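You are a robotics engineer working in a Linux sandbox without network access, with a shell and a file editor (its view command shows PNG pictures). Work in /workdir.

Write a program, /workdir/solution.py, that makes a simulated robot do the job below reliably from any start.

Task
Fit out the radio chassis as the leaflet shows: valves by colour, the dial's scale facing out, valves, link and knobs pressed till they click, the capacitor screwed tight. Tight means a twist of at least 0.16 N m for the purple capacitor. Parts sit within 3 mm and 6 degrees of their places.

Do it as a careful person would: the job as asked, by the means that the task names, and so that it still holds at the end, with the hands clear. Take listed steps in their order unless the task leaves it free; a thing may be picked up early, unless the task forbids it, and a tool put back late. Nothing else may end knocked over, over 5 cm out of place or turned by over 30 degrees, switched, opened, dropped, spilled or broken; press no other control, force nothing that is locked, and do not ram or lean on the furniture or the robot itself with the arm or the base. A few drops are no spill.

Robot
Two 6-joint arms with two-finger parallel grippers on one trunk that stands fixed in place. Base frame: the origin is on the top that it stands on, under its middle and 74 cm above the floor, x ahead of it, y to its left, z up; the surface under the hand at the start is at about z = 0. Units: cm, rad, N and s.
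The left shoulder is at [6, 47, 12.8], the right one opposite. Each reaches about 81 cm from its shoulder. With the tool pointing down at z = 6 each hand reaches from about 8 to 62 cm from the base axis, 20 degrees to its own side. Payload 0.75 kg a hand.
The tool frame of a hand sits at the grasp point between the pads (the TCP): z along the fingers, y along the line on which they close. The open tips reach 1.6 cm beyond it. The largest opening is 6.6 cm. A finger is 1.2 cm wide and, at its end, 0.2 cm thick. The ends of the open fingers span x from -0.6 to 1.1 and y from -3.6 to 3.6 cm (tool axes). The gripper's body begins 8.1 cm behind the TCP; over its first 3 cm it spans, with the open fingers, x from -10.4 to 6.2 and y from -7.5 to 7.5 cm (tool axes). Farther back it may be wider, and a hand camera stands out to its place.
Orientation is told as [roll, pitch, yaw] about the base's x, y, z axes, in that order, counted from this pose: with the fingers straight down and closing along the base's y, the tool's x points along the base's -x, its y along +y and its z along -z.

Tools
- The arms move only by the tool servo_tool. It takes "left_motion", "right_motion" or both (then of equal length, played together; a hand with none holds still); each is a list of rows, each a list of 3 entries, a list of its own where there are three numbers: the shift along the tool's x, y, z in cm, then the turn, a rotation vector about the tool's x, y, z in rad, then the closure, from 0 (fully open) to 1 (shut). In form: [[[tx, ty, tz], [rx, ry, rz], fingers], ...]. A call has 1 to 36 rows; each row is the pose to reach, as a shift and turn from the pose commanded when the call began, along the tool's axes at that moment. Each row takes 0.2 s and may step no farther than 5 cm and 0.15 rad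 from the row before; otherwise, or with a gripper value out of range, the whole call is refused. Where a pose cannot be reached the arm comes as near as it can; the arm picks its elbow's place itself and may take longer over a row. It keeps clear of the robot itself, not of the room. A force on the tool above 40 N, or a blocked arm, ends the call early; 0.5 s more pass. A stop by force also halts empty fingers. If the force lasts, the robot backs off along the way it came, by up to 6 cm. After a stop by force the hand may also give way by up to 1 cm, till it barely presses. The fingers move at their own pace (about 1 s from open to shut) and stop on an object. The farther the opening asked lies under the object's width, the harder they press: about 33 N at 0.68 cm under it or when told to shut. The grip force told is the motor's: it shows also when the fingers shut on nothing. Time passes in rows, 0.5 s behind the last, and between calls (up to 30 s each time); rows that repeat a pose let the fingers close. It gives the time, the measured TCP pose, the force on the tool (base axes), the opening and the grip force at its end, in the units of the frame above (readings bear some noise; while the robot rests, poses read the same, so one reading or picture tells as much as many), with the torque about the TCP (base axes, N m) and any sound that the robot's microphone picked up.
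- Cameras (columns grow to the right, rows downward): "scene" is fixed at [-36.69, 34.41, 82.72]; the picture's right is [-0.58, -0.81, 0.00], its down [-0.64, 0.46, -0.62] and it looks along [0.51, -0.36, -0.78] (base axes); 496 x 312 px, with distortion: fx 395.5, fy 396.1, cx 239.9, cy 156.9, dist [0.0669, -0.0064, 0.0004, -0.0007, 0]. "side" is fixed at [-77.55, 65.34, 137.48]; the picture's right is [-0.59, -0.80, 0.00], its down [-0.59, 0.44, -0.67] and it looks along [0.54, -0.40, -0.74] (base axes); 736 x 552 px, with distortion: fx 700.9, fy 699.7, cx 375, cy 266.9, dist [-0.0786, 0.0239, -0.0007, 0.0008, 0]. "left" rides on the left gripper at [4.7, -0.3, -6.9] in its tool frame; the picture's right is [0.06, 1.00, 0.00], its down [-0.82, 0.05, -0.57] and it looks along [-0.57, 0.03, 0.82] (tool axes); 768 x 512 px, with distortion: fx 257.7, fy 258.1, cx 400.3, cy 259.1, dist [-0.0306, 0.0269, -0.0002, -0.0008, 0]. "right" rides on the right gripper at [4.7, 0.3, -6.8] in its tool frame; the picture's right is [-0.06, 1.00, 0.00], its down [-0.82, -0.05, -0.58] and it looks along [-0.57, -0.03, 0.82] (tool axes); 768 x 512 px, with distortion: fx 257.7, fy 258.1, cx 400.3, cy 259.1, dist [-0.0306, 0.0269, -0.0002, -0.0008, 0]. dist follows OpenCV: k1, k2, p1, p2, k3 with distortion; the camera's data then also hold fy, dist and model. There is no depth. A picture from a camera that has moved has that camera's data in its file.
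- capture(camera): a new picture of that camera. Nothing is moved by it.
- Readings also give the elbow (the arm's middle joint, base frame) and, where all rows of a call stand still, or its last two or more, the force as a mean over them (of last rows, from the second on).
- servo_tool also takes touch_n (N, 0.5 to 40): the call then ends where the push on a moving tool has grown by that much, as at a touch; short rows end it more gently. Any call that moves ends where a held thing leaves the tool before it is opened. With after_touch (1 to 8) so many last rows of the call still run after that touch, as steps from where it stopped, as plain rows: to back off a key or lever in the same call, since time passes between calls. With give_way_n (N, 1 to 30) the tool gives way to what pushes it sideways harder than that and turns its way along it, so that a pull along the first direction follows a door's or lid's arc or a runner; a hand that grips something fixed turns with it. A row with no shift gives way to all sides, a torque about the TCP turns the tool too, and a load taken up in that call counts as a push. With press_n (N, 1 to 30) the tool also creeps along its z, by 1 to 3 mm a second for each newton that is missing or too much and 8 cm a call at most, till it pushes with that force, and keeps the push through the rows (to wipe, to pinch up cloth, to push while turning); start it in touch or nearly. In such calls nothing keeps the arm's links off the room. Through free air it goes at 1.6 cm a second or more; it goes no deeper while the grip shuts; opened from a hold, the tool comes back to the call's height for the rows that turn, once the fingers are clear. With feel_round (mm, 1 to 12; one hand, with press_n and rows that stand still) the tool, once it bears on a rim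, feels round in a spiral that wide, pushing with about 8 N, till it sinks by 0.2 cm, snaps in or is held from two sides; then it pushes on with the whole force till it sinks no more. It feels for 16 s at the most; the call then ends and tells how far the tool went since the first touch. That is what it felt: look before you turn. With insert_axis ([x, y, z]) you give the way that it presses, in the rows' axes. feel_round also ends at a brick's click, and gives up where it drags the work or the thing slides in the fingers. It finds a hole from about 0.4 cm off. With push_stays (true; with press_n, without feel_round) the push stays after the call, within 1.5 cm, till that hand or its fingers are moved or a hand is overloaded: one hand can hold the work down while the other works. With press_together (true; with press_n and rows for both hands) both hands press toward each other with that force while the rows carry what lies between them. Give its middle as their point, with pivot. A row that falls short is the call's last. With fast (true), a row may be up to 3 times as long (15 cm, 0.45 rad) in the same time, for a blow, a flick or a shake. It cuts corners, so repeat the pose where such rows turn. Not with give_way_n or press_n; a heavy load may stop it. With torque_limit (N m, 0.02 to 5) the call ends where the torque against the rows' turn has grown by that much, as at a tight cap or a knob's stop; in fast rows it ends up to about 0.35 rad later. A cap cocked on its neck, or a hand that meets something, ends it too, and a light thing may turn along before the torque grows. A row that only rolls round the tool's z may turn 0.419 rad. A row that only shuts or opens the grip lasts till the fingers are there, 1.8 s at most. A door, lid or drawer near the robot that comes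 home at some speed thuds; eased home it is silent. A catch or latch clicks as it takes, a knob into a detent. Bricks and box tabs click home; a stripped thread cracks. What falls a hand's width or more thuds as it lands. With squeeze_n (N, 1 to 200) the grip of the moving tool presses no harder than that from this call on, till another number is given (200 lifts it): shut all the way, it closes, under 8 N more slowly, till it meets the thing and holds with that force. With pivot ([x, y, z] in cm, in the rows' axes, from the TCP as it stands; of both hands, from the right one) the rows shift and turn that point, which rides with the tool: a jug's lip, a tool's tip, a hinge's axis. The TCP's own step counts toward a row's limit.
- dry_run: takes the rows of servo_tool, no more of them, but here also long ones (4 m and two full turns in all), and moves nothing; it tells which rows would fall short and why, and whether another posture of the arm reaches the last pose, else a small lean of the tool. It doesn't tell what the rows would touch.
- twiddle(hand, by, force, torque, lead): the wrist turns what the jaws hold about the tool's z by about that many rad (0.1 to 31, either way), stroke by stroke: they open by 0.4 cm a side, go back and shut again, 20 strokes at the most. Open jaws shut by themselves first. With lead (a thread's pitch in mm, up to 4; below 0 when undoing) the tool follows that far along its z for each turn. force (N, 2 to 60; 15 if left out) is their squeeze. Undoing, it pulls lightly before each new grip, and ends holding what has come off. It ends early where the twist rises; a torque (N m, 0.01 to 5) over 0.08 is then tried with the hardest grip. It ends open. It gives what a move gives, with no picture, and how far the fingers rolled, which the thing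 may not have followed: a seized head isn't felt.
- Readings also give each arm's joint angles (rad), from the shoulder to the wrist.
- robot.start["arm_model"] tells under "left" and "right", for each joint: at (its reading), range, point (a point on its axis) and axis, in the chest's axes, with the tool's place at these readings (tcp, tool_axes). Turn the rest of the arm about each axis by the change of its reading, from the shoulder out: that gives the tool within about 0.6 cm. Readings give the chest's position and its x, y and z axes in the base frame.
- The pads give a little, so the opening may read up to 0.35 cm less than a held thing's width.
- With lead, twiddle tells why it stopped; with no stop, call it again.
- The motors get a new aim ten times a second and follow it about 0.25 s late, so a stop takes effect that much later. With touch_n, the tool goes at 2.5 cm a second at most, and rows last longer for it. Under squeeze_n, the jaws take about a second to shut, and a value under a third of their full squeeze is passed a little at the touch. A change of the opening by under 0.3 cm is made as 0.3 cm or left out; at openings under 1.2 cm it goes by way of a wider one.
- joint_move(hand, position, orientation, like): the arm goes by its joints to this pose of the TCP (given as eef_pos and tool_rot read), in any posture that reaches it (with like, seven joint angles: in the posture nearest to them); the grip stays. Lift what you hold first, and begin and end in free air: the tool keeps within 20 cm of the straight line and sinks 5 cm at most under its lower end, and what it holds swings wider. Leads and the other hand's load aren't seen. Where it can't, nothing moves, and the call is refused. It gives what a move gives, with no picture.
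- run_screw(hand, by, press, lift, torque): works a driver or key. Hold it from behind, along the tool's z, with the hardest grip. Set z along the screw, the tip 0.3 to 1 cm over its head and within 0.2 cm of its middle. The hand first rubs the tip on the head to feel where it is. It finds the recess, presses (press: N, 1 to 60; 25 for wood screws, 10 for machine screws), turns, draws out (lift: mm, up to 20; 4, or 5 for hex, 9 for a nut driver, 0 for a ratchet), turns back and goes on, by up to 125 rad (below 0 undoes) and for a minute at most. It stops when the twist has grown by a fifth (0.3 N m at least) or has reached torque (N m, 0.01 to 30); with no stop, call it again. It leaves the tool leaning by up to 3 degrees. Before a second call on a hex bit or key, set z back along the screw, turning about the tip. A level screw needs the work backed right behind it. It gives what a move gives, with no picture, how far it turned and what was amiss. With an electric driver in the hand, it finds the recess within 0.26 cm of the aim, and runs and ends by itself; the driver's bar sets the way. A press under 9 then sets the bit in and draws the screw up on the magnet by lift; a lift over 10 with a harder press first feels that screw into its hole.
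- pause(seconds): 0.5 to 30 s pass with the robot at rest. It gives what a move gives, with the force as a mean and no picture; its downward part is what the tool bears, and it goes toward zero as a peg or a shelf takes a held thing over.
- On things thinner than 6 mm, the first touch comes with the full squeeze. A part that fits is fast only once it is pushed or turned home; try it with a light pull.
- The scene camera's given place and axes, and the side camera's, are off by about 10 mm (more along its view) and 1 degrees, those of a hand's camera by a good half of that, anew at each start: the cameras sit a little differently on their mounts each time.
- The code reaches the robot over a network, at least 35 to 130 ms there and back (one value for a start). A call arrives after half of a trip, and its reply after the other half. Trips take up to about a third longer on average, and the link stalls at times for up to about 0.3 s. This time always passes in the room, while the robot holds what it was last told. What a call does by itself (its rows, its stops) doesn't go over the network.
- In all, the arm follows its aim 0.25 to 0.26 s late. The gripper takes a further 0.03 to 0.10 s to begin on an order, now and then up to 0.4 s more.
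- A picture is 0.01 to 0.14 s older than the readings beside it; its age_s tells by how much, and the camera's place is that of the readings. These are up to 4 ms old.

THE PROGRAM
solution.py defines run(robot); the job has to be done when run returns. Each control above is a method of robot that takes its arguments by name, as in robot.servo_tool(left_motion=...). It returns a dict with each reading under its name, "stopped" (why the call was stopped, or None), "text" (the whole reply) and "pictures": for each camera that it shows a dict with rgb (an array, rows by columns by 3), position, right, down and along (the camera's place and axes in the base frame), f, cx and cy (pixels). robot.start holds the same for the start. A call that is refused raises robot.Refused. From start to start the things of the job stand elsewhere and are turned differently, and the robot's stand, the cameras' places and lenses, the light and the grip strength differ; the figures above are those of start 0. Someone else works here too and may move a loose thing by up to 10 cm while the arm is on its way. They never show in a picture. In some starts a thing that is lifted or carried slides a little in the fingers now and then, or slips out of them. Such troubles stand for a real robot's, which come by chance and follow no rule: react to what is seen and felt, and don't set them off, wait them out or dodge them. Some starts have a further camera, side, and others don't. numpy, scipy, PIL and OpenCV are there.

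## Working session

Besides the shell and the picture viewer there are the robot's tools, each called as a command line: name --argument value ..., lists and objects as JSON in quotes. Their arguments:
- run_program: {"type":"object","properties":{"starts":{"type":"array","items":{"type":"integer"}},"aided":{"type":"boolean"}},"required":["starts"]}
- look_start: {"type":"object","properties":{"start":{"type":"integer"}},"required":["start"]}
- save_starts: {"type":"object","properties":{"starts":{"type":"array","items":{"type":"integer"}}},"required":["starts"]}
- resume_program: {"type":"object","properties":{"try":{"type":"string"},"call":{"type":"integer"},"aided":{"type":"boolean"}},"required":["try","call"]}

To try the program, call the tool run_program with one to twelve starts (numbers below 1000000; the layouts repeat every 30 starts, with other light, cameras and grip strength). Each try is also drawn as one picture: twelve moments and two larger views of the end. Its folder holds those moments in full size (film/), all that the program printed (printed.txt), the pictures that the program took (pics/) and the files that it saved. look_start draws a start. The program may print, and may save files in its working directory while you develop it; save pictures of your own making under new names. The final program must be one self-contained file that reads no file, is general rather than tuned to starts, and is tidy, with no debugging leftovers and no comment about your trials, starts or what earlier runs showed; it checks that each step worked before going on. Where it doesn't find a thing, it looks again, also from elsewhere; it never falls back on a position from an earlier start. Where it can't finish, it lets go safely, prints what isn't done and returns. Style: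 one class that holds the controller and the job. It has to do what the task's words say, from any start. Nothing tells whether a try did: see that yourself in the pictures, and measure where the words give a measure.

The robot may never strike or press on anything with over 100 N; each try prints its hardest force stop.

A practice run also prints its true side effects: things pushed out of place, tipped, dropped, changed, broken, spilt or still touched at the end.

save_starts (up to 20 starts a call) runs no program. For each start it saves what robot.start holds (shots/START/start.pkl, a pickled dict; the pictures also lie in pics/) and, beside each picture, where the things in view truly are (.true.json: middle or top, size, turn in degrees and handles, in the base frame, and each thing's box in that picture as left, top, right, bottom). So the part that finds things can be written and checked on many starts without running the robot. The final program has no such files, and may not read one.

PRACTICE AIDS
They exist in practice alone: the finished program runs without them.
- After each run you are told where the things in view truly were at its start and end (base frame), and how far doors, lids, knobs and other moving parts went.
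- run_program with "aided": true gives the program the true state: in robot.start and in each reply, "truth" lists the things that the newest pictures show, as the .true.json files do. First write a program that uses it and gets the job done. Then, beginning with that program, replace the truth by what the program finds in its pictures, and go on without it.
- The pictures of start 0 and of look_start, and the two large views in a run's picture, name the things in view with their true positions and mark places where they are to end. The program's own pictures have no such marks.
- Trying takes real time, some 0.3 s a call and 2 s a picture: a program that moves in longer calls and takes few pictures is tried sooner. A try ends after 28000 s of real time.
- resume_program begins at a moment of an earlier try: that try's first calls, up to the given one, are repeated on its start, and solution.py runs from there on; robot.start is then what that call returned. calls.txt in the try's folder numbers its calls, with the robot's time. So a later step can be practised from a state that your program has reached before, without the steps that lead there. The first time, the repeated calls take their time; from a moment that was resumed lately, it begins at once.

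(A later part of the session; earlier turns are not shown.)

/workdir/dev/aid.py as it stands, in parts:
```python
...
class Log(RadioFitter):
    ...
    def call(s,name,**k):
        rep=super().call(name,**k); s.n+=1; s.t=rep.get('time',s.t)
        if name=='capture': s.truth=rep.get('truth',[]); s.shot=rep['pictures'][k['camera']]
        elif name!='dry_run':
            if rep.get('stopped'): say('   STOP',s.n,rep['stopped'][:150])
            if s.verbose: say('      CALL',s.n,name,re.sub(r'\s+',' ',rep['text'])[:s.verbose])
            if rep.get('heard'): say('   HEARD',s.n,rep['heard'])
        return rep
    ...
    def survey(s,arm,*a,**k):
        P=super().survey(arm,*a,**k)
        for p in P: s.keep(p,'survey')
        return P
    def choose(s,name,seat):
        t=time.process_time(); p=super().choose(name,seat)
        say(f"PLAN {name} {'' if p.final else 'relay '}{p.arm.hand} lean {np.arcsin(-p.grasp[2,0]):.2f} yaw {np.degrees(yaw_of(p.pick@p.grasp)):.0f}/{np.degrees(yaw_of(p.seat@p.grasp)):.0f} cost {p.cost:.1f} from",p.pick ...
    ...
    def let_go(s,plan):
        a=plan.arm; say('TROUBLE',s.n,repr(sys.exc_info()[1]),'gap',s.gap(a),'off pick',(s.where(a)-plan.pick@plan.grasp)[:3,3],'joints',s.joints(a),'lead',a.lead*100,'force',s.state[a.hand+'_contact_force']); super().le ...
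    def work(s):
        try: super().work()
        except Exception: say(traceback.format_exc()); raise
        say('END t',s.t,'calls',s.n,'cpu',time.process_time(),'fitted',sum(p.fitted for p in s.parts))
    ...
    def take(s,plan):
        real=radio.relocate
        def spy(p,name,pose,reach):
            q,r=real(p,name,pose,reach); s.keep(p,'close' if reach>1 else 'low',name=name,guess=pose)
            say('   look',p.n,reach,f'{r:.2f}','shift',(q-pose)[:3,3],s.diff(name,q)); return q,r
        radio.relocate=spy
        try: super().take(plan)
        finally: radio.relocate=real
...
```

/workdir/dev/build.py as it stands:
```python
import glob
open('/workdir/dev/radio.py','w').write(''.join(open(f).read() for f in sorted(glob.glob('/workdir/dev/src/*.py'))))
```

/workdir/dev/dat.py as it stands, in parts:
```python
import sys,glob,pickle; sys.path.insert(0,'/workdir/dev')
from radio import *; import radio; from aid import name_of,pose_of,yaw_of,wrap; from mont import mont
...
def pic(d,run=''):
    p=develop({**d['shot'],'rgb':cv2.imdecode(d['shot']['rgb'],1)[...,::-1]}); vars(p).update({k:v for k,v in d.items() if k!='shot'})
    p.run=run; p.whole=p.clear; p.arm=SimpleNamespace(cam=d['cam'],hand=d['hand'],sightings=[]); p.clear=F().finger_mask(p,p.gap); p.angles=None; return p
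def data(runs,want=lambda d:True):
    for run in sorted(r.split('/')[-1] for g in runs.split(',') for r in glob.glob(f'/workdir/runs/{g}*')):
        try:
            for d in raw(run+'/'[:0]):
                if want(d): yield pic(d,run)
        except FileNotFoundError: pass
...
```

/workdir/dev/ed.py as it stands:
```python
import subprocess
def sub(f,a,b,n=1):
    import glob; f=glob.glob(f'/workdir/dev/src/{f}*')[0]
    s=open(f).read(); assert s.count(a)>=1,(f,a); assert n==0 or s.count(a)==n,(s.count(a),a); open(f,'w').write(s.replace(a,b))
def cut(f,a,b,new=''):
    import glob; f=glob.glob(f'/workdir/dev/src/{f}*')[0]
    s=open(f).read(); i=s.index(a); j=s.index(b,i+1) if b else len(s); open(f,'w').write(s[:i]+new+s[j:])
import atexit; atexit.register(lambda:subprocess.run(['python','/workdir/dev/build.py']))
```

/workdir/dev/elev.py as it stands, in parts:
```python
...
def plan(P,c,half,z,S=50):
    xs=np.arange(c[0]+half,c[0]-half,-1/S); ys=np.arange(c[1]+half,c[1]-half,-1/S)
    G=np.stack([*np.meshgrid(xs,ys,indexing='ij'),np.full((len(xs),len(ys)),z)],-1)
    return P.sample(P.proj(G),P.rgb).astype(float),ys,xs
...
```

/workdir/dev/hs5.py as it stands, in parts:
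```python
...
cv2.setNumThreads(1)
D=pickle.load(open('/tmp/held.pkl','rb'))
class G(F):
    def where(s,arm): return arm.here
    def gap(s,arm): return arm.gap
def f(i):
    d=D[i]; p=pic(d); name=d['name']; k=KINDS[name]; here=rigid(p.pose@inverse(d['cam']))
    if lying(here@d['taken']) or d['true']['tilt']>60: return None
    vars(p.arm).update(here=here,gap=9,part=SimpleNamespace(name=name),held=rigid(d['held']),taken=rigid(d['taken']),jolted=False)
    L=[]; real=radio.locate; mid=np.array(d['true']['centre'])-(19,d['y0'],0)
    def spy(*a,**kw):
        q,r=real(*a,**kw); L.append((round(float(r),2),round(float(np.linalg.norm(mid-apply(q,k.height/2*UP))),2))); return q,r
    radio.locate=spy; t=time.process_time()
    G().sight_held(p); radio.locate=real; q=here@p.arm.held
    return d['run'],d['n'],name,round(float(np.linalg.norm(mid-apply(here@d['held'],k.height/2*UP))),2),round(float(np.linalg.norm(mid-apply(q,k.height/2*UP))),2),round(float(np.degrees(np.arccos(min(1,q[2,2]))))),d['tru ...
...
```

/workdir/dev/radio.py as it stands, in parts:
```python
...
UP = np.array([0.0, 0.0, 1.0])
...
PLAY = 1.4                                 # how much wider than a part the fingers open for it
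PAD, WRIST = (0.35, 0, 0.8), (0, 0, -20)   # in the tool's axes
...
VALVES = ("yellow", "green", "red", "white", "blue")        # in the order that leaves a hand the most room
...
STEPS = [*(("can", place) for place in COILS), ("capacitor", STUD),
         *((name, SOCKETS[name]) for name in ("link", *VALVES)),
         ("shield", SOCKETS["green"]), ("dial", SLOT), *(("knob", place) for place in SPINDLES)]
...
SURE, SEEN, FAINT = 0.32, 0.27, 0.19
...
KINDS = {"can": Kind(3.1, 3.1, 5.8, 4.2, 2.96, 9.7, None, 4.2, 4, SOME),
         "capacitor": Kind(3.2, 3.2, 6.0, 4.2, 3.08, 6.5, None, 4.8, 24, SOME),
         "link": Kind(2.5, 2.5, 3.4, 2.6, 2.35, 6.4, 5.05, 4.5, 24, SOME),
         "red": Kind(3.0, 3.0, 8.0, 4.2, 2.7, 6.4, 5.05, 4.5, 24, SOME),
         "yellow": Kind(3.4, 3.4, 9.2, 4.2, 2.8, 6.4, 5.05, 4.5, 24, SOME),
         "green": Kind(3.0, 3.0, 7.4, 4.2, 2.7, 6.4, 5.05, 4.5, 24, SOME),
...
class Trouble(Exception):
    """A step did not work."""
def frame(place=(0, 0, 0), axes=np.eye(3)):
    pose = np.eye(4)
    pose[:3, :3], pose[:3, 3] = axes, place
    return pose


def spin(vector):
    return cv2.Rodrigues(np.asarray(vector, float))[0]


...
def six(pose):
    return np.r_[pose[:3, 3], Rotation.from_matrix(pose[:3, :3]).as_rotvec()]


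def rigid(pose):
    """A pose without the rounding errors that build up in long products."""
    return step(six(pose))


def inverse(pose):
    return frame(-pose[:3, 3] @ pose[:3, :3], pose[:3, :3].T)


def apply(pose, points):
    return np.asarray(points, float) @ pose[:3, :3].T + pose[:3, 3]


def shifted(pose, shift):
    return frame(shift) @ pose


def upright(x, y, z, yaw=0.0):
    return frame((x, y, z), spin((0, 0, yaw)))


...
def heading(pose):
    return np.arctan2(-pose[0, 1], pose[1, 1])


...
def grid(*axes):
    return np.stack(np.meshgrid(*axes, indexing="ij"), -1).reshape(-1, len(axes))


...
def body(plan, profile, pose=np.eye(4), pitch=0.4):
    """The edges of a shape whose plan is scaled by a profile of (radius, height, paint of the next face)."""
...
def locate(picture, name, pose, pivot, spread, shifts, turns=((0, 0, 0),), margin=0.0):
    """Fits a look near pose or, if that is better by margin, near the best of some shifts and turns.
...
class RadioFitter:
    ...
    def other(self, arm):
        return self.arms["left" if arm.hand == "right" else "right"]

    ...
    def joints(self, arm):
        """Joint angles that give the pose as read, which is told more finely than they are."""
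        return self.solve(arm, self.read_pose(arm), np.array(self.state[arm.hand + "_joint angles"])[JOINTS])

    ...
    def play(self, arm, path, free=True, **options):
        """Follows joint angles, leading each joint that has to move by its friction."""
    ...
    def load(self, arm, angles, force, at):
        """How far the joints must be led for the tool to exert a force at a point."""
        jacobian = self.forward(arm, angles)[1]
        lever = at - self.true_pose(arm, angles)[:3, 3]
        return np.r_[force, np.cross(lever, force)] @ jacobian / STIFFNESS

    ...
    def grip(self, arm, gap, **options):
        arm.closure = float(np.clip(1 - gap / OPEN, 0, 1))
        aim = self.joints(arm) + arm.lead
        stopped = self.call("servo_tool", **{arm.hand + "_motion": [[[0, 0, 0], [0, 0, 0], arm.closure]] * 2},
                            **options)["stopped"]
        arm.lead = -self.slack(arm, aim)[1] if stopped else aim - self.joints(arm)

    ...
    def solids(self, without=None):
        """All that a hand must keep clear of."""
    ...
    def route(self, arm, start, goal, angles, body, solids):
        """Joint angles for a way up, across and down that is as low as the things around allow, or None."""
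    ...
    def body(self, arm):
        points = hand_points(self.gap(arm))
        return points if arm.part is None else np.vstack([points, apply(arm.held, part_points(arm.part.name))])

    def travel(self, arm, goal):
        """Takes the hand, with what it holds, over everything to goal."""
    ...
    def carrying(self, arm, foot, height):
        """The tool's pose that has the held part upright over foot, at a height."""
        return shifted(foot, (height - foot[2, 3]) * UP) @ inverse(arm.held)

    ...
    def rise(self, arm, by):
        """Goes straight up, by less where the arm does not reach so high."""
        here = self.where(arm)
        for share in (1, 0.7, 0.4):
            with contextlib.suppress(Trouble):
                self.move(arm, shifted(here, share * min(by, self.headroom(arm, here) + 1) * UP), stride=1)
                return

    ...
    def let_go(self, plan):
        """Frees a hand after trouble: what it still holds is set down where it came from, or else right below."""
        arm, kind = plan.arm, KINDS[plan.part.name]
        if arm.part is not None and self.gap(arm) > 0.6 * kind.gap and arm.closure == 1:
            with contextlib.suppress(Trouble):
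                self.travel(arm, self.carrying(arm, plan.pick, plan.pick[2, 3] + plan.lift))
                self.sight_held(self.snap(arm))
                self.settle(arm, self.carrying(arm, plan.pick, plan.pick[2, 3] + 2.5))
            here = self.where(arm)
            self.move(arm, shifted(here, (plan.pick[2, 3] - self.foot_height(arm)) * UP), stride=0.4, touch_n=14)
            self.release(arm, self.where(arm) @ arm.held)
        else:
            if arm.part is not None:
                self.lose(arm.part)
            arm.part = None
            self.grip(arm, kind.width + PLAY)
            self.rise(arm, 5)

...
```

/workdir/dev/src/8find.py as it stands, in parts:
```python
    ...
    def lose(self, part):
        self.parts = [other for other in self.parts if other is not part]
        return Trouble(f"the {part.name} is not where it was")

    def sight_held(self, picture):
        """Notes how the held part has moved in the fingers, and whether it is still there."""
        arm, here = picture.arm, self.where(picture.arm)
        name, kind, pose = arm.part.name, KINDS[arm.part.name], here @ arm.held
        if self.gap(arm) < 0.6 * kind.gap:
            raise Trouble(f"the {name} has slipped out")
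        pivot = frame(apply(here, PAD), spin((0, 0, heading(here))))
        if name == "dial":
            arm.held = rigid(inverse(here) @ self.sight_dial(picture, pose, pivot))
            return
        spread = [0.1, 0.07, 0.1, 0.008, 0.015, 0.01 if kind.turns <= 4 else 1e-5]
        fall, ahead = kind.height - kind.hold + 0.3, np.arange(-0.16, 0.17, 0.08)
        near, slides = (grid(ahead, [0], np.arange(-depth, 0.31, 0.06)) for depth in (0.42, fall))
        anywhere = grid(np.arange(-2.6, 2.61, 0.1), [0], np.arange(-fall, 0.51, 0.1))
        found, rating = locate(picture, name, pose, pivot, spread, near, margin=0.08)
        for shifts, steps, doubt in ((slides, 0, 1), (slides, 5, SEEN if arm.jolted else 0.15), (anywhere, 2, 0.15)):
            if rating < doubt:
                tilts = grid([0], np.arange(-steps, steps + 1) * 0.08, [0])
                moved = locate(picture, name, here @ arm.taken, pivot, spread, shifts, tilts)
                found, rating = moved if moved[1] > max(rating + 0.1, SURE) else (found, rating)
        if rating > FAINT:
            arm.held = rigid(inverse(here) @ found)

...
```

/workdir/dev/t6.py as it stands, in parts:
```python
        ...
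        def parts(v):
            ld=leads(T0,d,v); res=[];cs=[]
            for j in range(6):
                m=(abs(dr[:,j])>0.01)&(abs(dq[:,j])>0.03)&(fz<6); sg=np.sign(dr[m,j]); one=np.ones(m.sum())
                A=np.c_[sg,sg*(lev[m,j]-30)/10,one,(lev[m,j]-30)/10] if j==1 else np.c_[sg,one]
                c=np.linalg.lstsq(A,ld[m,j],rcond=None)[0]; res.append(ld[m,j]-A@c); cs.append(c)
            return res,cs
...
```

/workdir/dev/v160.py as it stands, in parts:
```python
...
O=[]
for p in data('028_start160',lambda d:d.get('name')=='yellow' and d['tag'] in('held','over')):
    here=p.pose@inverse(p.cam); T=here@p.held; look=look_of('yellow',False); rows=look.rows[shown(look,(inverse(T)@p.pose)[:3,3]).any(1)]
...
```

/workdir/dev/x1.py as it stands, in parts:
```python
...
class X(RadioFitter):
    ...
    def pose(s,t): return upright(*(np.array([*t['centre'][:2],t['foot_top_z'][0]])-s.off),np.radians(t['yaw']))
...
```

```bash
cd /workdir/dev && grep -n "held 7[01][0-9]" ../runs/025_start9/say.txt | cut -c1-200; cat > /tmp/t1.py <<'E'
import sys; sys.path.insert(0,'/workdir/dev')
from dat import *
D=[d for d in pickle.load(open('/tmp/held.pkl','rb')) if (d['run'],d['n']) in(('028_start160',282),('028_start160',285),('028_start160',291),('025_start9',710),('025_start9',713))]
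for d in D:
    p=pic(d); name=d['name']; k=KINDS[name]; here=rigid(p.pose@inverse(d['cam'])); mid=np.array(d['true']['centre'])-(19,d['y0'],0)
    pivot=frame(apply(here,PAD),spin((0,0,heading(here)))); spread=[0.1,0.07,0.1,0.008,0.015,1e-5]
    def rep(t,q,r): print(d['run'],d['n'],t,round(r,2),(mid-apply(q,k.height/2*UP))@pivot[:3,:3],'tilt',np.degrees(six(inverse(pivot)@q@inverse(here@d['taken'])@pivot)[3:]),'gap',p.gap)
    fall=k.height-k.hold+.3
    q,r=locate(p,name,here@d['taken'],pivot,spread,grid(np.arange(-2.6,2.61,.08),[0],np.arange(-fall,.31,.06)),grid([0],np.arange(-2,3)*.08,[0])); rep('wide',q,r)
    for i in range(2):
        q,r=locate(p,name,q,pivot,spread,grid(np.arange(-.32,.33,.08),[0],np.arange(-.42,.43,.06)),grid([0],np.arange(-2,3)*.04,[0])); rep('fine',q,r)
E
OMP_NUM_THREADS=1 python /tmp/t1.py
```

```text
295:   held 708 free 0.21 shift [ 0.07  0.1  -1.78] lean [ 0.  -0.1 -0. ] true-est mid [0.04 0.01 0.02] top -161 est tilt 90 true yaw -59.0 tilt 87 gap 3.55
297:   held 710 over 0.33 shift [ 0.   -0.02 -0.02] lean [0.1 0.1 0.1] true-est [-0.05 -0.07  0.18] tilt 3 gap 3.55
299:   held 713 over 0.33 shift [-0.06  0.02 -0.01] lean [0.1 0.9 0. ] true-est [ 0.06 -0.13  0.26] tilt 4 gap 3.55
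025_start9 710 wide 0.47 [-0.11 -0.08  0.12] tilt [-0.04  3.71  0.  ] gap 3.55
025_start9 710 fine 0.49 [-0.17 -0.05  0.08] tilt [-0.44  3.14 -0.01] gap 3.55
025_start9 710 fine 0.48 [-0.17 -0.04  0.09] tilt [-0.67  2.99 -0.02] gap 3.55
025_start9 713 wide 0.48 [-0.09 -0.1   0.09] tilt [-0.15  3.53  0.  ] gap 3.55
025_start9 713 fine 0.48 [-0.12 -0.09  0.07] tilt [-0.42  3.22 -0.01] gap 3.55
025_start9 713 fine 0.48 [-0.13 -0.08  0.07] tilt [-0.62  3.1  -0.01] gap 3.55
028_start160 282 wide 0.27 [ 0.18  0.01 -0.  ] tilt [ 0.18 -4.42  0.  ] gap 2.27
028_start160 282 fine 0.37 [-0.09 -0.04  0.17] tilt [ 0.58 -2.22 -0.02] gap 2.27
028_start160 282 fine 0.47 [ 0.02 -0.06 -0.01] tilt [ 1.39 -6.65 -0.01] gap 2.27
028_start160 285 wide 0.44 [-0.03 -0.01  0.1 ] tilt [ 1.08 -5.37  0.  ] gap 2.27
028_start160 285 fine 0.47 [ 0.01 -0.01  0.04] tilt [ 1.46 -6.53 -0.01] gap 2.27
028_start160 285 fine 0.46 [ 0.02 -0.01  0.04] tilt [ 1.51 -6.62 -0.01] gap 2.27
028_start160 291 wide 0.48 [ 0.03  0.03 -0.02] tilt [ 1.25 -3.98  0.  ] gap 2.23
028_start160 291 fine 0.48 [ 0.03  0.03 -0.  ] tilt [ 1.61 -3.86 -0.01] gap 2.23
028_start160 291 fine 0.48 [ 0.03  0.03 -0.  ] tilt [ 1.68 -3.86 -0.02] gap 2.23
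```

```bash
cd /workdir/dev && cat > /tmp/e2.py <<'E'
import sys; sys.path.insert(0,'/workdir/dev')
from ed import *
cut('8find','        fall, ahead = kind','        if rating > FAINT:\n            arm.held = rigid(inverse(here) @ found)','''        taken, fall = here @ arm.taken, kind.height - kind.hold + 0.3

        def sought(start, ahead, down, tilt=0.0, margin=0.0):
            shifts = grid(np.arange(-ahead, ahead + 0.01, 0.08), [0], np.arange(-down, 0.31, 0.06))
            tilts = grid([0], np.arange(-tilt, tilt + 0.01, 0.08), [0])
            return locate(picture, name, start, pivot, spread, shifts, tilts, margin)

        def better(other):
            return other if other[1] > max(rating + 0.1, SURE) else (found, rating)

        found, rating = sought(pose, 0.16, 0.42, margin=0.08)
        found, rating = better(sought(taken, 0.16, fall))
        if rating < (SEEN if arm.jolted else 0.15):
            found, rating = better(sought(taken, 0.16, fall, 0.4))
        if rating < SEEN and self.gap(arm) < kind.gap - 0.25:       # it is held off its middle
            moved = sought(taken, 2.64, fall, 0.16)
            for _ in range(2):
                moved = sought(moved[0], 0.32, 0.42, 0.08)
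            found, rating = better(moved)
''')
E
python /tmp/e2.py && sed -i 's/gap=9,part/gap=d["gap"],part/' hs5.py && sed -i 's/    G().sight_held(p); radio.locate=real/    try: G().sight_held(p)\n    except Trouble: pass\n    radio.locate=real/' hs5.py && OMP_NUM_THREADS=1 timeout 570 python hs5.py | grep -v "027_start113 [78]" | cut -c1-200
python - <<'E'
import pickle,sys; sys.path.insert(0,'/workdir/dev')
from dat import *
D=pickle.load(open('/tmp/held.pkl','rb'))
for n,k in KINDS.items():
    g=np.array([d['gap']-k.gap for d in D if d['name']==n and d['gap']>1])
    if len(g): print(n,len(g),np.percentile(g,[0,1,5,50,95,100]))
E
```

```text
3049 [0.13 0.29 1.06]
016_start44 595 knob 0.92 0.87 0 17 [(0.25, 0.87), (0.26, 0.5)] 0.0
016_start44 600 knob 0.87 0.84 0 16 [(0.22, 0.84), (0.23, 0.48)] 0.0
016_start44 615 knob 0.85 0.83 0 15 [(0.26, 0.83), (0.25, 0.49)] 0.0
016_start44 618 knob 0.87 0.84 0 15 [(0.28, 0.84), (0.23, 0.55)] 0.0
016_start44 629 knob 0.83 0.77 0 14 [(0.26, 0.77), (0.26, 0.53)] 0.0
016_start44 634 knob 0.83 0.82 0 14 [(0.23, 0.82), (0.25, 0.53)] 0.0
016_start44 648 knob 0.9 0.95 0 11 [(0.23, 0.95), (0.27, 0.53)] 0.0
016_start44 653 knob 0.95 0.97 0 11 [(0.24, 0.97), (0.26, 0.79)] 0.0
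025_start10 715 shield 1.34 1.3 0 0 [(0.29, 1.3), (0.32, 1.28)] 0.0
027_start113 313 link 1.4 1.4 1 18 [(0.09, 1.4), (0.2, 0.05), (0.25, 0.44)] 0.1
027_start113 318 link 1.03 1.03 0 4 [(0.02, 1.01), (0.17, 0.06), (0.15, 0.06)] 0.1
027_start113 323 link 0.99 0.99 0 4 [(0.08, 1.0), (0.21, 0.08), (0.21, 0.08)] 0.1
027_start113 327 link 0.97 0.97 1 4 [(0.03, 1.0), (0.17, 0.11), (0.27, 0.06)] 0.1
027_start113 330 link 1.06 1.06 0 3 [(0.02, 1.06), (0.16, 0.06), (0.29, 0.16)] 0.1
027_start113 332 link 2.05 2.05 0 3 [(0.09, 2.47), (0.28, 0.16), (0.26, 1.08)] 0.1
027_start113 340 link 1.99 1.99 1 1 [(0.05, 1.94), (0.19, 0.05), (0.19, 0.96)] 0.1
027_start113 345 link 1.99 1.99 0 0 [(0.05, 1.99), (0.26, 0.11), (0.3, 0.92)] 0.1
027_start113 350 link 2.32 2.32 0 23 [(0.03, 2.37), (0.25, 0.09), (0.29, 0.14)] 0.1
027_start113 366 link 2.25 2.25 0 17 [(0.09, 2.03), (0.23, 0.06), (0.3, 0.04)] 0.1
027_start113 389 link 1.75 1.75 0 4 [(0.09, 1.47), (0.21, 1.34), (0.21, 1.34)] 0.1
027_start113 394 link 1.75 1.75 0 5 [(0.12, 1.48), (0.18, 1.36), (0.12, 1.35)] 0.1
027_start113 404 link 1.72 1.72 0 0 [(-0.04, 1.72), (0.19, 1.11), (0.19, 1.15)] 0.1
027_start113 409 link 1.73 1.73 0 0 [(0.1, 1.39), (0.17, 1.04), (0.17, 1.04)] 0.1
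027_start113 425 link 1.63 1.63 1 2 [(-0.01, 1.6), (0.19, 0.42), (0.16, 0.79)] 0.1
027_start113 649 green 0.9 0.9 1 4 [(0.25, 0.9), (0.34, 0.23)] 0.0
027_start113 661 green 1.02 0.85 1 3 [(0.23, 0.85), (0.3, 0.1)] 0.0
027_start113 668 green 1.11 1.11 1 8 [(0.19, 1.09), (0.21, 0.64)] 0.0
027_start113 676 green 1.22 1.17 1 2 [(0.27, 1.17), (0.36, 0.31)] 0.0
027_start113 689 green 1.58 1.55 0 6 [(0.13, 1.54), (0.12, 0.9), (0.18, 0.63)] 0.1
027_start113 698 green 1.18 1.03 0 8 [(0.14, 1.04), (0.19, 0.76), (0.3, 0.5)] 0.1
028_start146 615 knob 0.83 0.79 1 0 [(0.52, 0.79), (0.52, 0.79)] 0.0
028_start160 282 yellow 2.36 0.06 7 8 [(0.01, 2.32), (0.1, 5.07), (0.24, 5.0), (0.28, 0.21), (0.36, 0.32), (0.48, 0.06)] 1.5
028_start160 285 yellow 2.36 0.05 7 7 [(0.01, 2.4), (0.09, 5.07), (0.25, 5.07), (0.29, 0.18), (0.36, 0.14), (0.46, 0.05)] 1.5
028_start160 291 yellow 2.48 0.04 5 5 [(0.07, 2.23), (0.08, 5.41), (0.16, 5.27), (0.48, 0.05), (0.48, 0.04), (0.48, 0.04)] 1.5
028_start160 295 yellow 2.48 0.09 5 5 [(-0.0, 2.53), (0.08, 5.21), (0.18, 5.25), (0.49, 0.1), (0.49, 0.09), (0.49, 0.09)] 1.6
028_start160 306 yellow 2.47 0.04 5 6 [(-0.01, 2.41), (0.08, 5.13), (0.16, 5.32), (0.51, 0.04), (0.51, 0.04), (0.5, 0.04)] 1.6
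028_start160 311 yellow 2.54 0.09 5 6 [(-0.0, 2.59), (0.07, 5.36), (0.14, 4.96), (0.48, 0.1), (0.48, 0.09), (0.48, 0.09)] 1.6
028_start160 316 yellow 2.49 0.06 5 6 [(0.0, 2.55), (0.08, 5.19), (0.16, 5.21), (0.48, 0.07), (0.48, 0.06), (0.48, 0.06)] 1.5
can 704 [0.   0.   0.01 0.02 0.04 0.08]
capacitor 313 [-0.34 -0.06 -0.05 -0.03  0.    0.  ]
link 269 [-0.02 -0.02 -0.02  0.    0.02  0.11]
red 183 [-0.12 -0.12 -0.12 -0.1  -0.09 -0.08]
yellow 182 [-0.62 -0.6  -0.13 -0.05  0.01  0.03]
green 230 [-0.15 -0.15 -0.15 -0.11 -0.08 -0.08]
blue 197 [-0.12 -0.12 -0.12 -0.1  -0.08 -0.08]
white 188 [-0.18 -0.18 -0.15 -0.07  0.01  0.03]
shield 278 [-0.14 -0.13 -0.12 -0.07 -0.01  0.  ]
knob 774 [-0.12 -0.08 -0.05  0.05  0.09  0.11]
```

```bash
cd /workdir/dev && cat > /tmp/e3.py <<'E'
import sys; sys.path.insert(0,'/workdir/dev')
from ed import *
sub('9job','''            if arm.part is not None:
                self.lose(arm.part)
            arm.part = None
''','''            if arm.part is not None:        # what has slipped out over its seat is sought there first
                arm.part.pose = plan.seat
                if np.linalg.norm((self.where(arm) @ arm.held - plan.seat)[:2, 3]) > 1.5:
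                    self.lose(arm.part)
            arm.part = None
''')
E
python /tmp/e3.py && cd .. && cat > solution.py <<'E'
import sys; sys.path.insert(0,'/workdir/dev')
from aid import *
class R(Log): resume=('028_start160',262); last=6
def run(robot): R(robot).work()
E
```

```text
(no output)
```

resume_program --try "028_start160" --call 262 --aided true

```text
start 160: the program ran to its end; ended at 754 s after 196 calls; force stops 0; side effects: none; picture: runs/029_start160/film.png
truly, at the start (base frame, cm): copper valve shield middle [5.0, 15.4, 3.3], turned -109.0 degrees; square coil can middle [26.9, -25.2, 2.9], turned -100.0 degrees; square coil can middle [37.6, -30.8, 2.9], turned -59.0 degrees; tuning dial plate middle [16.7, -26.4, 3.4], turned -83.0 degrees; red radio valve middle [24.2, 31.6, 4.8], turned -86.0 degrees; yellow radio valve middle [29.9, 38.3, 5.4], turned -86.0 degrees; green radio valve middle [23.7, 37.8, 4.5], turned -86.0 degrees; blue radio valve middle [30.8, 25.9, 5.2], turned -86.0 degrees; white radio valve middle [30.4, 32.1, 5.8], turned -86.0 degrees; voltage link middle [24.6, 25.5, 2.5], turned -86.0 degrees; purple capacitor middle [36.2, -36.6, 3.0], turned -90.0 degrees; radio knob middle [-0.2, -19.7, 1.0], turned -111.0 degrees; radio knob middle [5.5, -30.4, 1.0], turned -63.0 degrees; radio knob middle [-1.2, -28.9, 1.0], turned -110.0 degrees; radio chassis middle [19.0, 0.0, 4.6], turned -90.0 degrees; valve block middle [27.3, 31.9, 1.0], turned -86.0 degrees
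truly, at the end (base frame, cm): copper valve shield middle [5.0, 15.4, 3.3], turned -109.0 degrees; square coil can middle [25.8, 13.0, 7.1], turned -90.0 degrees; square coil can middle [25.8, 6.6, 7.1], turned 90.0 degrees; tuning dial plate middle [16.7, -26.4, 3.4], turned -83.0 degrees; red radio valve middle [24.2, 31.6, 4.8], turned -86.0 degrees; yellow radio valve middle [15.0, 12.2, 5.8], turned -147.0 degrees; green radio valve middle [23.7, 37.8, 4.5], turned -86.0 degrees; blue radio valve middle [30.8, 25.9, 5.2], turned -86.0 degrees; white radio valve middle [30.4, 32.1, 5.8], turned -86.0 degrees; voltage link middle [25.8, -5.4, 6.1], turned 156.0 degrees; purple capacitor middle [25.8, 0.4, 7.4], turned -44.0 degrees; radio knob middle [-0.2, -19.7, 1.0], turned -111.0 degrees; radio knob middle [5.5, -30.4, 1.0], turned -63.0 degrees; radio knob middle [-1.2, -28.9, 1.0], turned -110.0 degrees; valve block middle [27.3, 31.9, 1.0], turned -86.0 degrees; dial block middle [16.7, -26.4, 1.0], turned -83.0 degrees
Stopped: no yellow is in sight. Not fitted: yellow, green, red, white, blue, shield, dial, knob, knob, knob.
```

```bash
cd /workdir; head -60 runs/029_start160/say.txt | cut -c1-230
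```

```text
STEP 4 yellow call 264
PLAN yellow left lean 0.28 yaw -120/-60 cost 1.3 from [10.67 38.09  0.9 ] call 266 t 0 cpu 0.7/1
   look 269 1.2 0.45 shift [0.4  0.47 0.04] true-est [-0.16 -0.26 -0.04] tilt 0
   look 271 1.2 0.43 shift [-0.   -0.01 -0.04] true-est [-0.16 -0.25 -0.01] tilt 0
   look 274 0.45 0.52 shift [-0.09 -0.08 -0.11] true-est [-0.07 -0.17  0.1 ] tilt 0
   held 279 free 0.49 shift [ 0.12 -0.1  -0.05] lean [-0.2  0.2  0.1] true-est [-0.07 -0.18  0.1 ] tilt 0 gap 2.75
   refer True shift [-0.08  0.02 -0.03] rot [-0.1  0.3  0.1]
   held 281 over 0.45 shift [-0.   -0.11  0.04] lean [-0.3 -0.7  0.1] true-est [-0.1   0.2   0.05] tilt 2 gap 2.7
   STOP 283 stopped in row 1 (left hand): the held thing left the tool; the commanded pose is now the measured one
   refer True shift [-0.02 -0.    0.  ] rot [-0.1  -0.05 -0.12]
TROUBLE 286 Trouble('the yellow has slipped out') gap 0.0 off pick [-10.73 -32.54   5.69] joints [ 1.27  0.13  1.81 -0.04  0.94  0.27] lead [-0.25  1.21  0.87  0.11  0.1  -0.3 ] force [-0.8, -1.0, -0.1]
LOOK yellow 0 Trouble('the yellow has slipped out')
PLAN yellow left lean -0.00 yaw -135/-135 cost 0.2 from [0.4 6.2 4.5] call 290 t 466 cpu 1.2/3
   look 293 1.2 0.34 shift [ 1.25  1.09 -0.07] true-est mid [-5.65  4.91 -3.23] top 18 est tilt 0 true yaw -147.0 tilt 88
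   look 295 1.2 0.23 shift [0.67 0.47 0.06] true-est mid [-6.33  4.44 -3.29] top -12 est tilt 0 true yaw -147.0 tilt 88
TROUBLE 295 Trouble('the yellow is not where it was') gap 4.82 off pick [0.21 0.1  8.12] joints [ 1.2   0.22  1.46  0.03  1.47 -1.14] lead [ 0.25 -0.78  0.57 -0.35  0.04  0.3 ] force [1.1, -5.2, 0.5]
LOOK yellow 1 Trouble('the yellow is not where it was')
STOCK missing ['yellow'] ['leaflet', 'dial block', 'valve block'] cpu 0.1
STOCK missing ['yellow'] ['leaflet', 'dial block', 'valve block'] cpu 0.1
LOOK yellow 2 Trouble('no yellow is in sight')
STOCK missing ['yellow'] ['leaflet', 'dial block', 'valve block'] cpu 0.1
STOCK missing ['yellow'] ['leaflet', 'dial block', 'valve block'] cpu 0.1
LOOK yellow 3 Trouble('no yellow is in sight')
STOCK missing ['yellow'] ['leaflet', 'dial block', 'valve block'] cpu 0.1
STOCK missing ['yellow'] ['leaflet', 'dial block', 'valve block'] cpu 0.1
LOOK yellow 4 Trouble('no yellow is in sight')
STOCK missing ['yellow'] ['leaflet', 'dial block', 'valve block'] cpu 0.1
STOCK missing ['yellow'] ['leaflet', 'dial block', 'valve block'] cpu 0.1
LOOK yellow 5 Trouble('no yellow is in sight')
STOCK missing ['yellow'] ['leaflet', 'dial block', 'valve block'] cpu 0.1
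STOCK missing ['yellow'] ['leaflet', 'dial block', 'valve block'] cpu 0.1
LOOK yellow 6 Trouble('no yellow is in sight')
STOCK missing ['yellow'] ['leaflet', 'dial block', 'valve block'] cpu 0.1
STOCK missing ['yellow'] ['leaflet', 'dial block', 'valve block'] cpu 0.1
LOOK yellow 7 Trouble('no yellow is in sight')
STOCK missing ['yellow'] ['leaflet', 'dial block', 'valve block'] cpu 0.1
STOCK missing ['yellow'] ['leaflet', 'dial block', 'valve block'] cpu 0.1
LOOK yellow 8 Trouble('no yellow is in sight')
STOCK missing ['yellow'] ['leaflet', 'dial block', 'valve block'] cpu 0.1
STOCK missing ['yellow'] ['leaflet', 'dial block', 'valve block'] cpu 0.1
LOOK yellow 9 Trouble('no yellow is in sight')
STOCK missing ['yellow'] ['leaflet', 'dial block', 'valve block'] cpu 0.1
STOCK missing ['yellow'] ['leaflet', 'dial block', 'valve block'] cpu 0.1
END t 754.3 calls 458 cpu 11.014347733 fitted 4
```

```bash
cd /workdir/dev && cat > /tmp/v2.py <<'E'
import sys; sys.path.insert(0,'/workdir/dev')
from dat import *
P=list(data('029_start160',lambda d:d['tag'] in('survey','close')))
print([(p.tag,p.n,p.hand) for p in P[:14]])
O=[np.ascontiguousarray(np.clip(p.rgb,0,255).astype(np.uint8)[::-1,::-1,::-1]) for p in (P[2],P[4],P[6],P[7])]
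cv2.imwrite('/tmp/v.png',np.vstack([np.hstack(O[:2]),np.hstack(O[2:])]))
print([t for t in P[2].truth if 'yellow' in t['name'] or 'block' in t['name']])
E
OMP_NUM_THREADS=1 python /tmp/v2.py; ls; sed -n 1,60p solution_drop.py 2>/dev/null
```

```text
[('close', 269, 'left'), ('close', 271, 'left'), ('close', 293, 'left'), ('close', 295, 'left'), ('survey', 299, 'left'), ('survey', 301, 'left'), ('survey', 303, 'left'), ('survey', 305, 'left'), ('survey', 308, 'right'), ('survey', 310, 'right'), ('survey', 312, 'right'), ('survey', 314, 'right'), ('survey', 316, 'right'), ('survey', 318, 'right')]
[{'name': 'yellow radio valve', 'centre': [15.0, 12.2, 5.8], 'size': [3.4, 3.4, 9.2], 'yaw': -147.0, 'tilt': 88, 'foot_top_z': [3.8, 7.9]}, {'name': 'dial block', 'centre': [16.7, -26.4, 1.0], 'size': [14.4, 4.4, 2.0], 'yaw': -83.0, 'tilt': 0, 'foot_top_z': [0.0, 2.0]}]
__pycache__
a1.py
a2.py
a3.py
a4.py
a5.py
a6.py
a7.py
aid.py
ba0.py
ba1.py
ba2.py
ba3.pkl
ba3.py
bad.pkl
build.py
c59.py
ca.py
cam.py
cl.py
close.pkl
col.py
col2.py
core.py
dat.py
de.py
dn.py
dn2.py
dn3.py
ds.py
ds2.py
ds3.py
ds4.py
ds5.py
dset.py
dv.py
e2.py
ed.py
elev.py
fi.py
fi2.py
fr.py
fr2.py
g.npy
h.py
hm.py
hs.py
hs2.py
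hs3.py
hs4.py
hs5.py
kin.py
knock.py
lay.py
le.py
le2.py
le3.py
le4.py
le5.py
le6.py
lf.py
lk.py
lo.py
lo2.py
lo3.py
lo4.py
lu.py
lv.py
lv2.py
ly.py
ly2.py
mont.py
ord.py
pl.py
pr.py
radio.py
rd.py
rec.py
rf.py
rp.py
rv.py
rw.py
rw2.py
rw3.py
se.py
sh.py
sk.py
sk2.py
solution_log.py
src
st.py
sta.py
summ.sh
t1.py
t2.py
t3.py
t4.py
t5.py
t6.py
t7.py
t8.py
t9.py
v160.py
vf.py
views.pkl
vis.py
vw.py
wv.py
wv2.py
x1.py
x2.py
x3.py
```

View /tmp/v.png

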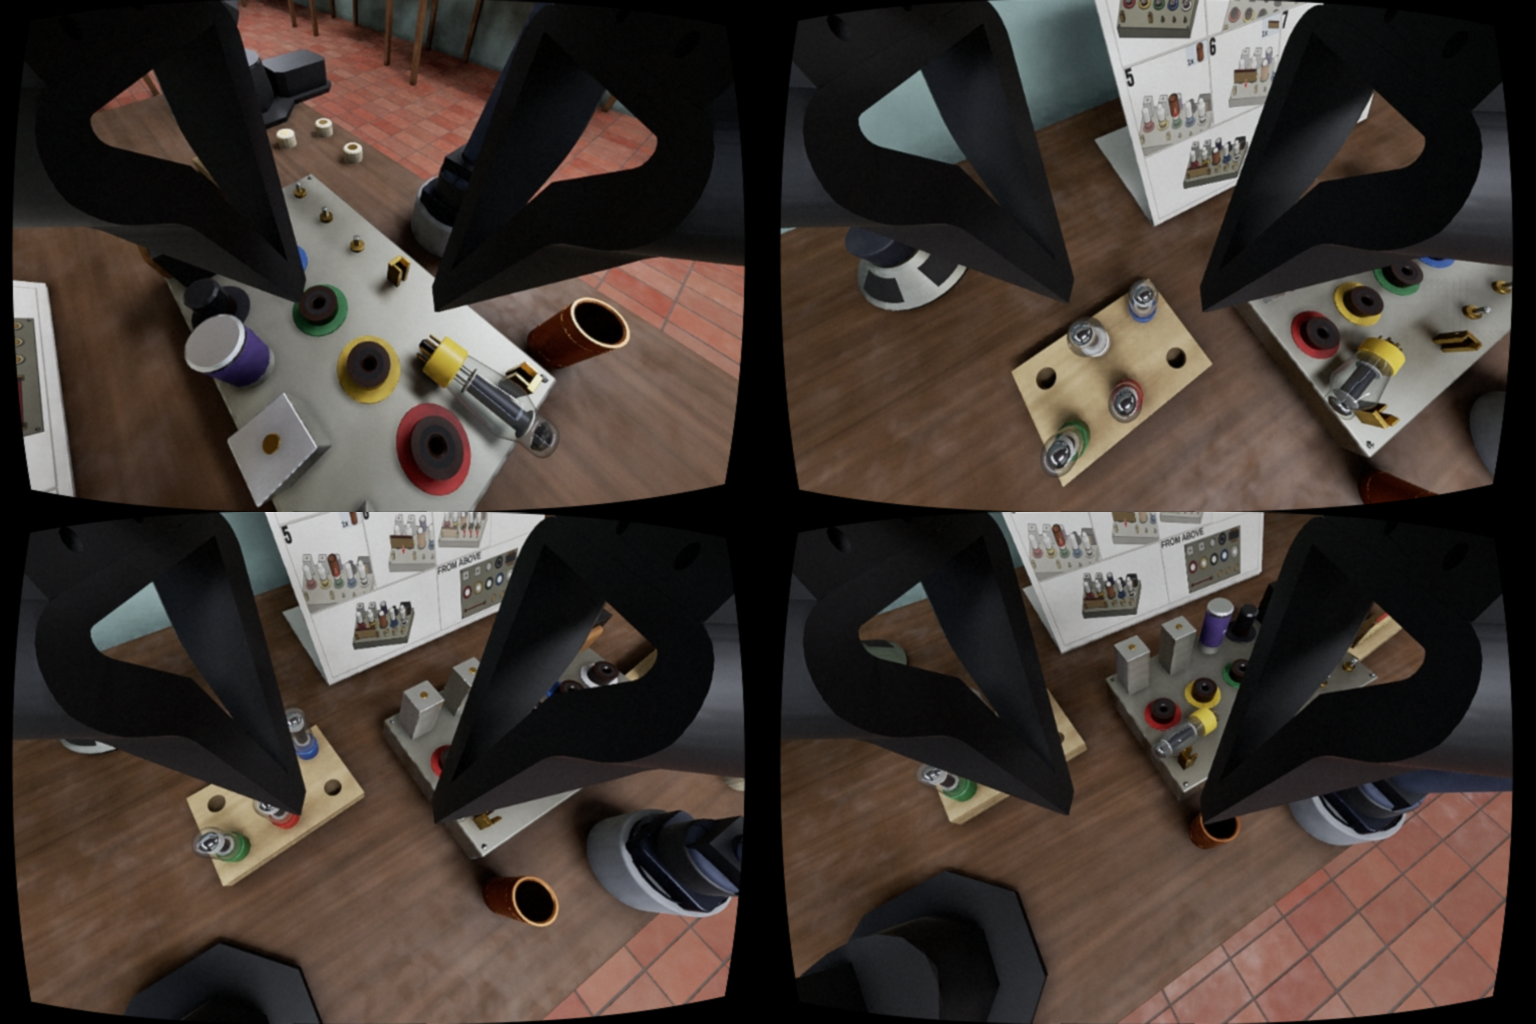

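```bash
cd /workdir/dev && cat knock.py; echo ------; cat ly.py; echo ------; cat ly2.py; echo -----; cat lo4.py | head -40; du -sh ../runs; df -h /workdir | tail -1
```

```text
"""development: lays parts down at random, forgets them, and then does the job"""
from aid import *
class Knock(Log):
    names=('can','capacitor','shield'); surveys=3; ends=False
    def get_ready(s):
        super().get_ready()
        if s.resume: return
        r=np.random.default_rng(int(abs(s.parts[0].pose[0,3])*100)); gone=[]
        for name in s.names:
            part=next(p for p in s.parts if p.name==name and not lying(p.pose)); real=s.grasps; x,y=part.pose[:2,3]
            s.grasps=lambda part,final:real(SimpleNamespace(name=part.name,pose=on_its_side(part.name,0,0,0)),False)
            for _ in range(60):
                spot=on_its_side(name,np.clip(x+r.normal()*6,-16,18),np.clip(y+r.normal()*6,-42,42),r.uniform(0,6.28))
                if distances(apply(spot,part_points(name))[None]+UP,s.solids(part)).min()<.9: continue
                plan=next((p for p in s.plans(part,spot,False)[:8] if p.cost<9 and s.feasible(p,1.2)),None)
                if plan: break
            del s.grasps
            if not plan: say('cannot lay',name); continue
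            plan.pick,plan.seat=plan.pick.pose,plan.place.pose; say('LAY',name,plan.arm.hand,np.arcsin(-plan.grasp[2,0]).round(2),spot[:3,3],'top',np.degrees(np.arctan2(spot[1,2],spot[0,2])).round())
            try: s.take(plan); s.put(plan); gone.append(part)
            except Trouble: s.let_go(plan)
        for k in range(s.surveys):
            for arm in s.arms.values(): s.survey(arm,k)
        for part in gone if s.ends else ():
            mid=apply(part.pose,KINDS[part.name].height/2*UP); arm=s.arms['left' if mid[1]>0 else 'right']; s.park(s.other(arm)); s.grip(arm,OPEN)
            for way,(d,z) in itertools.product((1,-1),((13,13),(9,8))):
                out=way*part.pose[:3,2]; goal=tool((*(mid+d*out)[:2],z),np.arctan2(-out[1],-out[0]))
                try:
                    if distances(apply(goal,s.body(arm))[None],s.solids()).min()<1: raise Trouble('tight')
                    s.travel(arm,goal); s.keep(s.snap(arm),'end',name=part.name,guess=part.pose,way=way,z=z); say('   end',part.name,way,z,'ok')
                except Trouble as e: say('   end',part.name,way,z,e)
        for part in gone: say('   laid',part.name,part.pose[:3,3],'top',np.degrees(np.arctan2(part.pose[1,2],part.pose[0,2])).round()); s.lose(part)
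        with open('laid.pkl','wb') as f: pickle.dump([(p.name,p.pose) for p in gone],f)
    def fit(s,name,place):
        try: super().fit(name,place)
        except Trouble as e: say('FAILED',name,e)
------
"""offline: plans for lying parts"""
from pl import *
import multiprocessing as mp
def lie(name,x,y,yaw): k=KINDS[name]; return upright(x,y,k.width/2,yaw)@frame(axes=spin((0,np.pi/2,0)))@frame((0,0,-k.height/2))
def one(a):
    n,step=a; r=np.random.default_rng(n*20+step); s=make(n); name,place=STEPS[step]
    for nm,pl in STEPS[:step]:
        q=next(p for p in s.parts if p.name==nm and not getattr(p,'fitted')); q.pose=upright(*pl,KINDS[nm].seat); q.fitted=True
    c=[p for p in s.parts if p.name==name and not p.fitted]; part=c[0]
    s.parts=[p for p in s.parts if not any(p is q for q in c[1:])]; x,y=part.pose[:2,3]
    for _ in range(99):
        yaw=r.uniform(0,6.28); d=r.uniform(3,6); P=lie(name,x+d*np.cos(yaw),y+d*np.sin(yaw),yaw+r.normal()*.3)
        if distances(apply(P,part_points(name))[None],s.solids(part)[1:]).min()>.1: break
    part.pose=P; t=time.time(); out=f'{n} {name} at {apply(P,3*UP)[:2].round(0)} top {np.degrees(np.arctan2(P[1,2],P[0,2])):.0f}: '
    try:
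        for _ in range(4):
            p=s.choose(name,upright(*place,KINDS[name].seat)); q=s.angles_for(p.arm,p.pick@p.grasp); w=s.angles_for(p.arm,p.seat@p.grasp)
            out+=f"{p.arm.hand[0]} {"LAY " if lying(p.seat) else ""}{'F' if p.final else 'relay'+str(p.seat[:3,3].round(0))} lean {np.arcsin(-p.grasp[2,0]):.2f} cost {p.cost:.1f} wrist {q[3:5].round(1)}>{w[3:5].round(1)}; "
            part.pose=p.seat
            if p.final: break
    except Trouble as e: out+='FAIL '+str(e)
    return out+f' {time.time()-t:.0f}s'
if __name__=='__main__':
    with mp.Pool(2) as pool:
        for o in pool.imap(one,[(n,st) for st in eval(sys.argv[1]) for n in range(int(sys.argv[2]))]): print(o)
------
from pl import *
for n,name,x,y,yaw,step in ((10,'can',1.9,-19.5,83,1),(3,'shield',-16,22.3,97,9),(3,'shield',-16,22.3,-83,9)):
    s=make(n); place=STEPS[step][1]
    for nm,pl in STEPS[:step]:
        q=next(p for p in s.parts if p.name==nm and not p.fitted); q.pose=upright(*pl,KINDS[nm].seat); q.fitted=True
    part=next(p for p in s.parts if p.name==name and not p.fitted); part.pose=on_its_side(name,x,y,np.radians(yaw)); k=KINDS[name]
    for arm in s.arms.values():
        for hold in (k.hold,k.height/2,k.height-k.hold):
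            ok=[lean for lean in (*STEEP,1.8,2.05,2.3,-1.8,-2.05,-2.25) if s.stations(arm,name,part.pose,tool((0,0,hold),0,lean)@inverse(frame(PAD)),5,s.solids(part),False)]
            print(n,name,arm.hand,hold,ok)
-----
"""replays sight_held / is_home / relocate for logged pictures"""
from dat import *
kinds,tags,runs=sys.argv[1].split(','),sys.argv[2].split(','),sys.argv[3]
class G(F):
    def where(s,arm): return arm.T
    def gap(s,arm): return arm.g
    def snap(s,arm): return arm.p
    def refer(s,p): pass
s=G(); R={}
for p in data(runs,lambda d:d.get('name') in kinds and d['tag'] in tags):
    a=p.arm; a.T=p.pose@inverse(p.cam); a.g=p.gap; a.p=p; t0=time.time() if 0 else 0
    c=[t for t in p.truth if name_of(t)==p.name]
    if not c: continue
    t=min(c,key=lambda t:np.linalg.norm((pose_of(t,p.y0)-p.guess)[:3,3])); C=np.array(t['centre'])-(19,p.y0,0); C[2]=np.mean(t['foot_top_z']); h=KINDS[p.name].height; x=''
    if p.tag in('held','over','slot'):
        a.part=SimpleNamespace(name=p.name); a.held=a.taken=inverse(a.T)@p.guess; s.sight_held(p); q=a.T@a.held
    elif p.tag=='home': part=SimpleNamespace(name=p.name,pose=p.guess); x=s.is_home(a,part); q=part.pose
    else: q,_=relocate(p,p.name,p.guess,1.2 if p.tag=='close' else .45)
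    d=(C-apply(q,h/2*UP))@spin((0,0,heading(a.T))); r=rate(p,p.name,q)[0]; tilt=np.degrees(np.arccos(min(q[2,2],1)))
    R.setdefault((p.name,p.tag),[]).append([*d,tilt-t['tilt'],r])
    if len(sys.argv)>4 and (abs(d).max()>float(sys.argv[4]) or r<.2): print(p.run,p.n,p.name,p.tag,d,round(tilt,1),t['tilt'],round(r,2),x)
for k,v in R.items(): v=np.array(v); print(k,len(v),'med',np.median(v,0),'mad',1.5*np.median(abs(v-np.median(v,0)),0),'max',abs(v).max(0)[:4],'min',v[:,4].min().round(2))
13G	../runs
/dev/vda        252G   16G   66G  20% /
```

```bash
cd /workdir/dev && cat > drop.py <<'E'
"""development: lets parts fall somewhere on their way, forgets them, and then does the job"""
from aid import *
class Drop(Log):
    early=(); during=(); surveys=3
    def drop(s,plan):
        arm=plan.arm; r=s.rng; u=r.uniform(-.15,1.5); goal=s.carrying(arm,plan.seat,plan.hover+.6)
        if u>1: a=r.uniform(0,6.28); s.travel(arm,shifted(goal,r.uniform(.7,1.8)*np.array([np.cos(a),np.sin(a),0])))
        elif u>0:
            path=s.route(arm,s.where(arm),goal,s.joints(arm),s.body(arm),s.solids(arm.part)); s.play(arm,path[:max(1,int(u*len(path)))])
        say('DROP',plan.part.name,f'{u:.2f}',(s.where(arm)@arm.held)[:3,3]); s.grip(arm,KINDS[plan.part.name].width+PLAY); s.call('pause',seconds=2)
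    def get_ready(s):
        super().get_ready(); s.rng=np.random.default_rng(int(abs(s.parts[0].pose[0,3])*1000)); s.todo=list(s.during(s.rng) if callable(s.during) else s.during)
        if s.resume or not s.early: return
        for name in s.early:
            plan=None
            try:
                plan=s.choose(name,upright(*dict(STEPS)[name],KINDS[name].seat)); s.take(plan); s.drop(plan)
                s.lose(plan.part); plan.arm.part=None; s.rise(plan.arm,8)
            except Trouble as e:
                say('no drop',name,e)
                if plan: s.let_go(plan)
        for k in range(s.surveys):
            for arm in s.arms.values(): s.survey(arm,k)
    def put(s,plan):
        if plan.part.name in s.todo:
            s.todo.remove(plan.part.name); s.drop(plan); plan.arm.closure=1.; s.grip(plan.arm,0) if 0 else None; plan.arm.closure=0.3
            raise Trouble('dropped')
        super().put(plan)
    def fit(s,name,place):
        try: super().fit(name,place)
        except Trouble as e: say('FAILED',name,e)
E
cd .. && cat > solution.py <<'E'
import sys; sys.path.insert(0,'/workdir/dev')
from drop import *
class R(Drop): early=VALVES; last=0
def run(robot): R(robot).work()
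E
```

```text
(no output)
```

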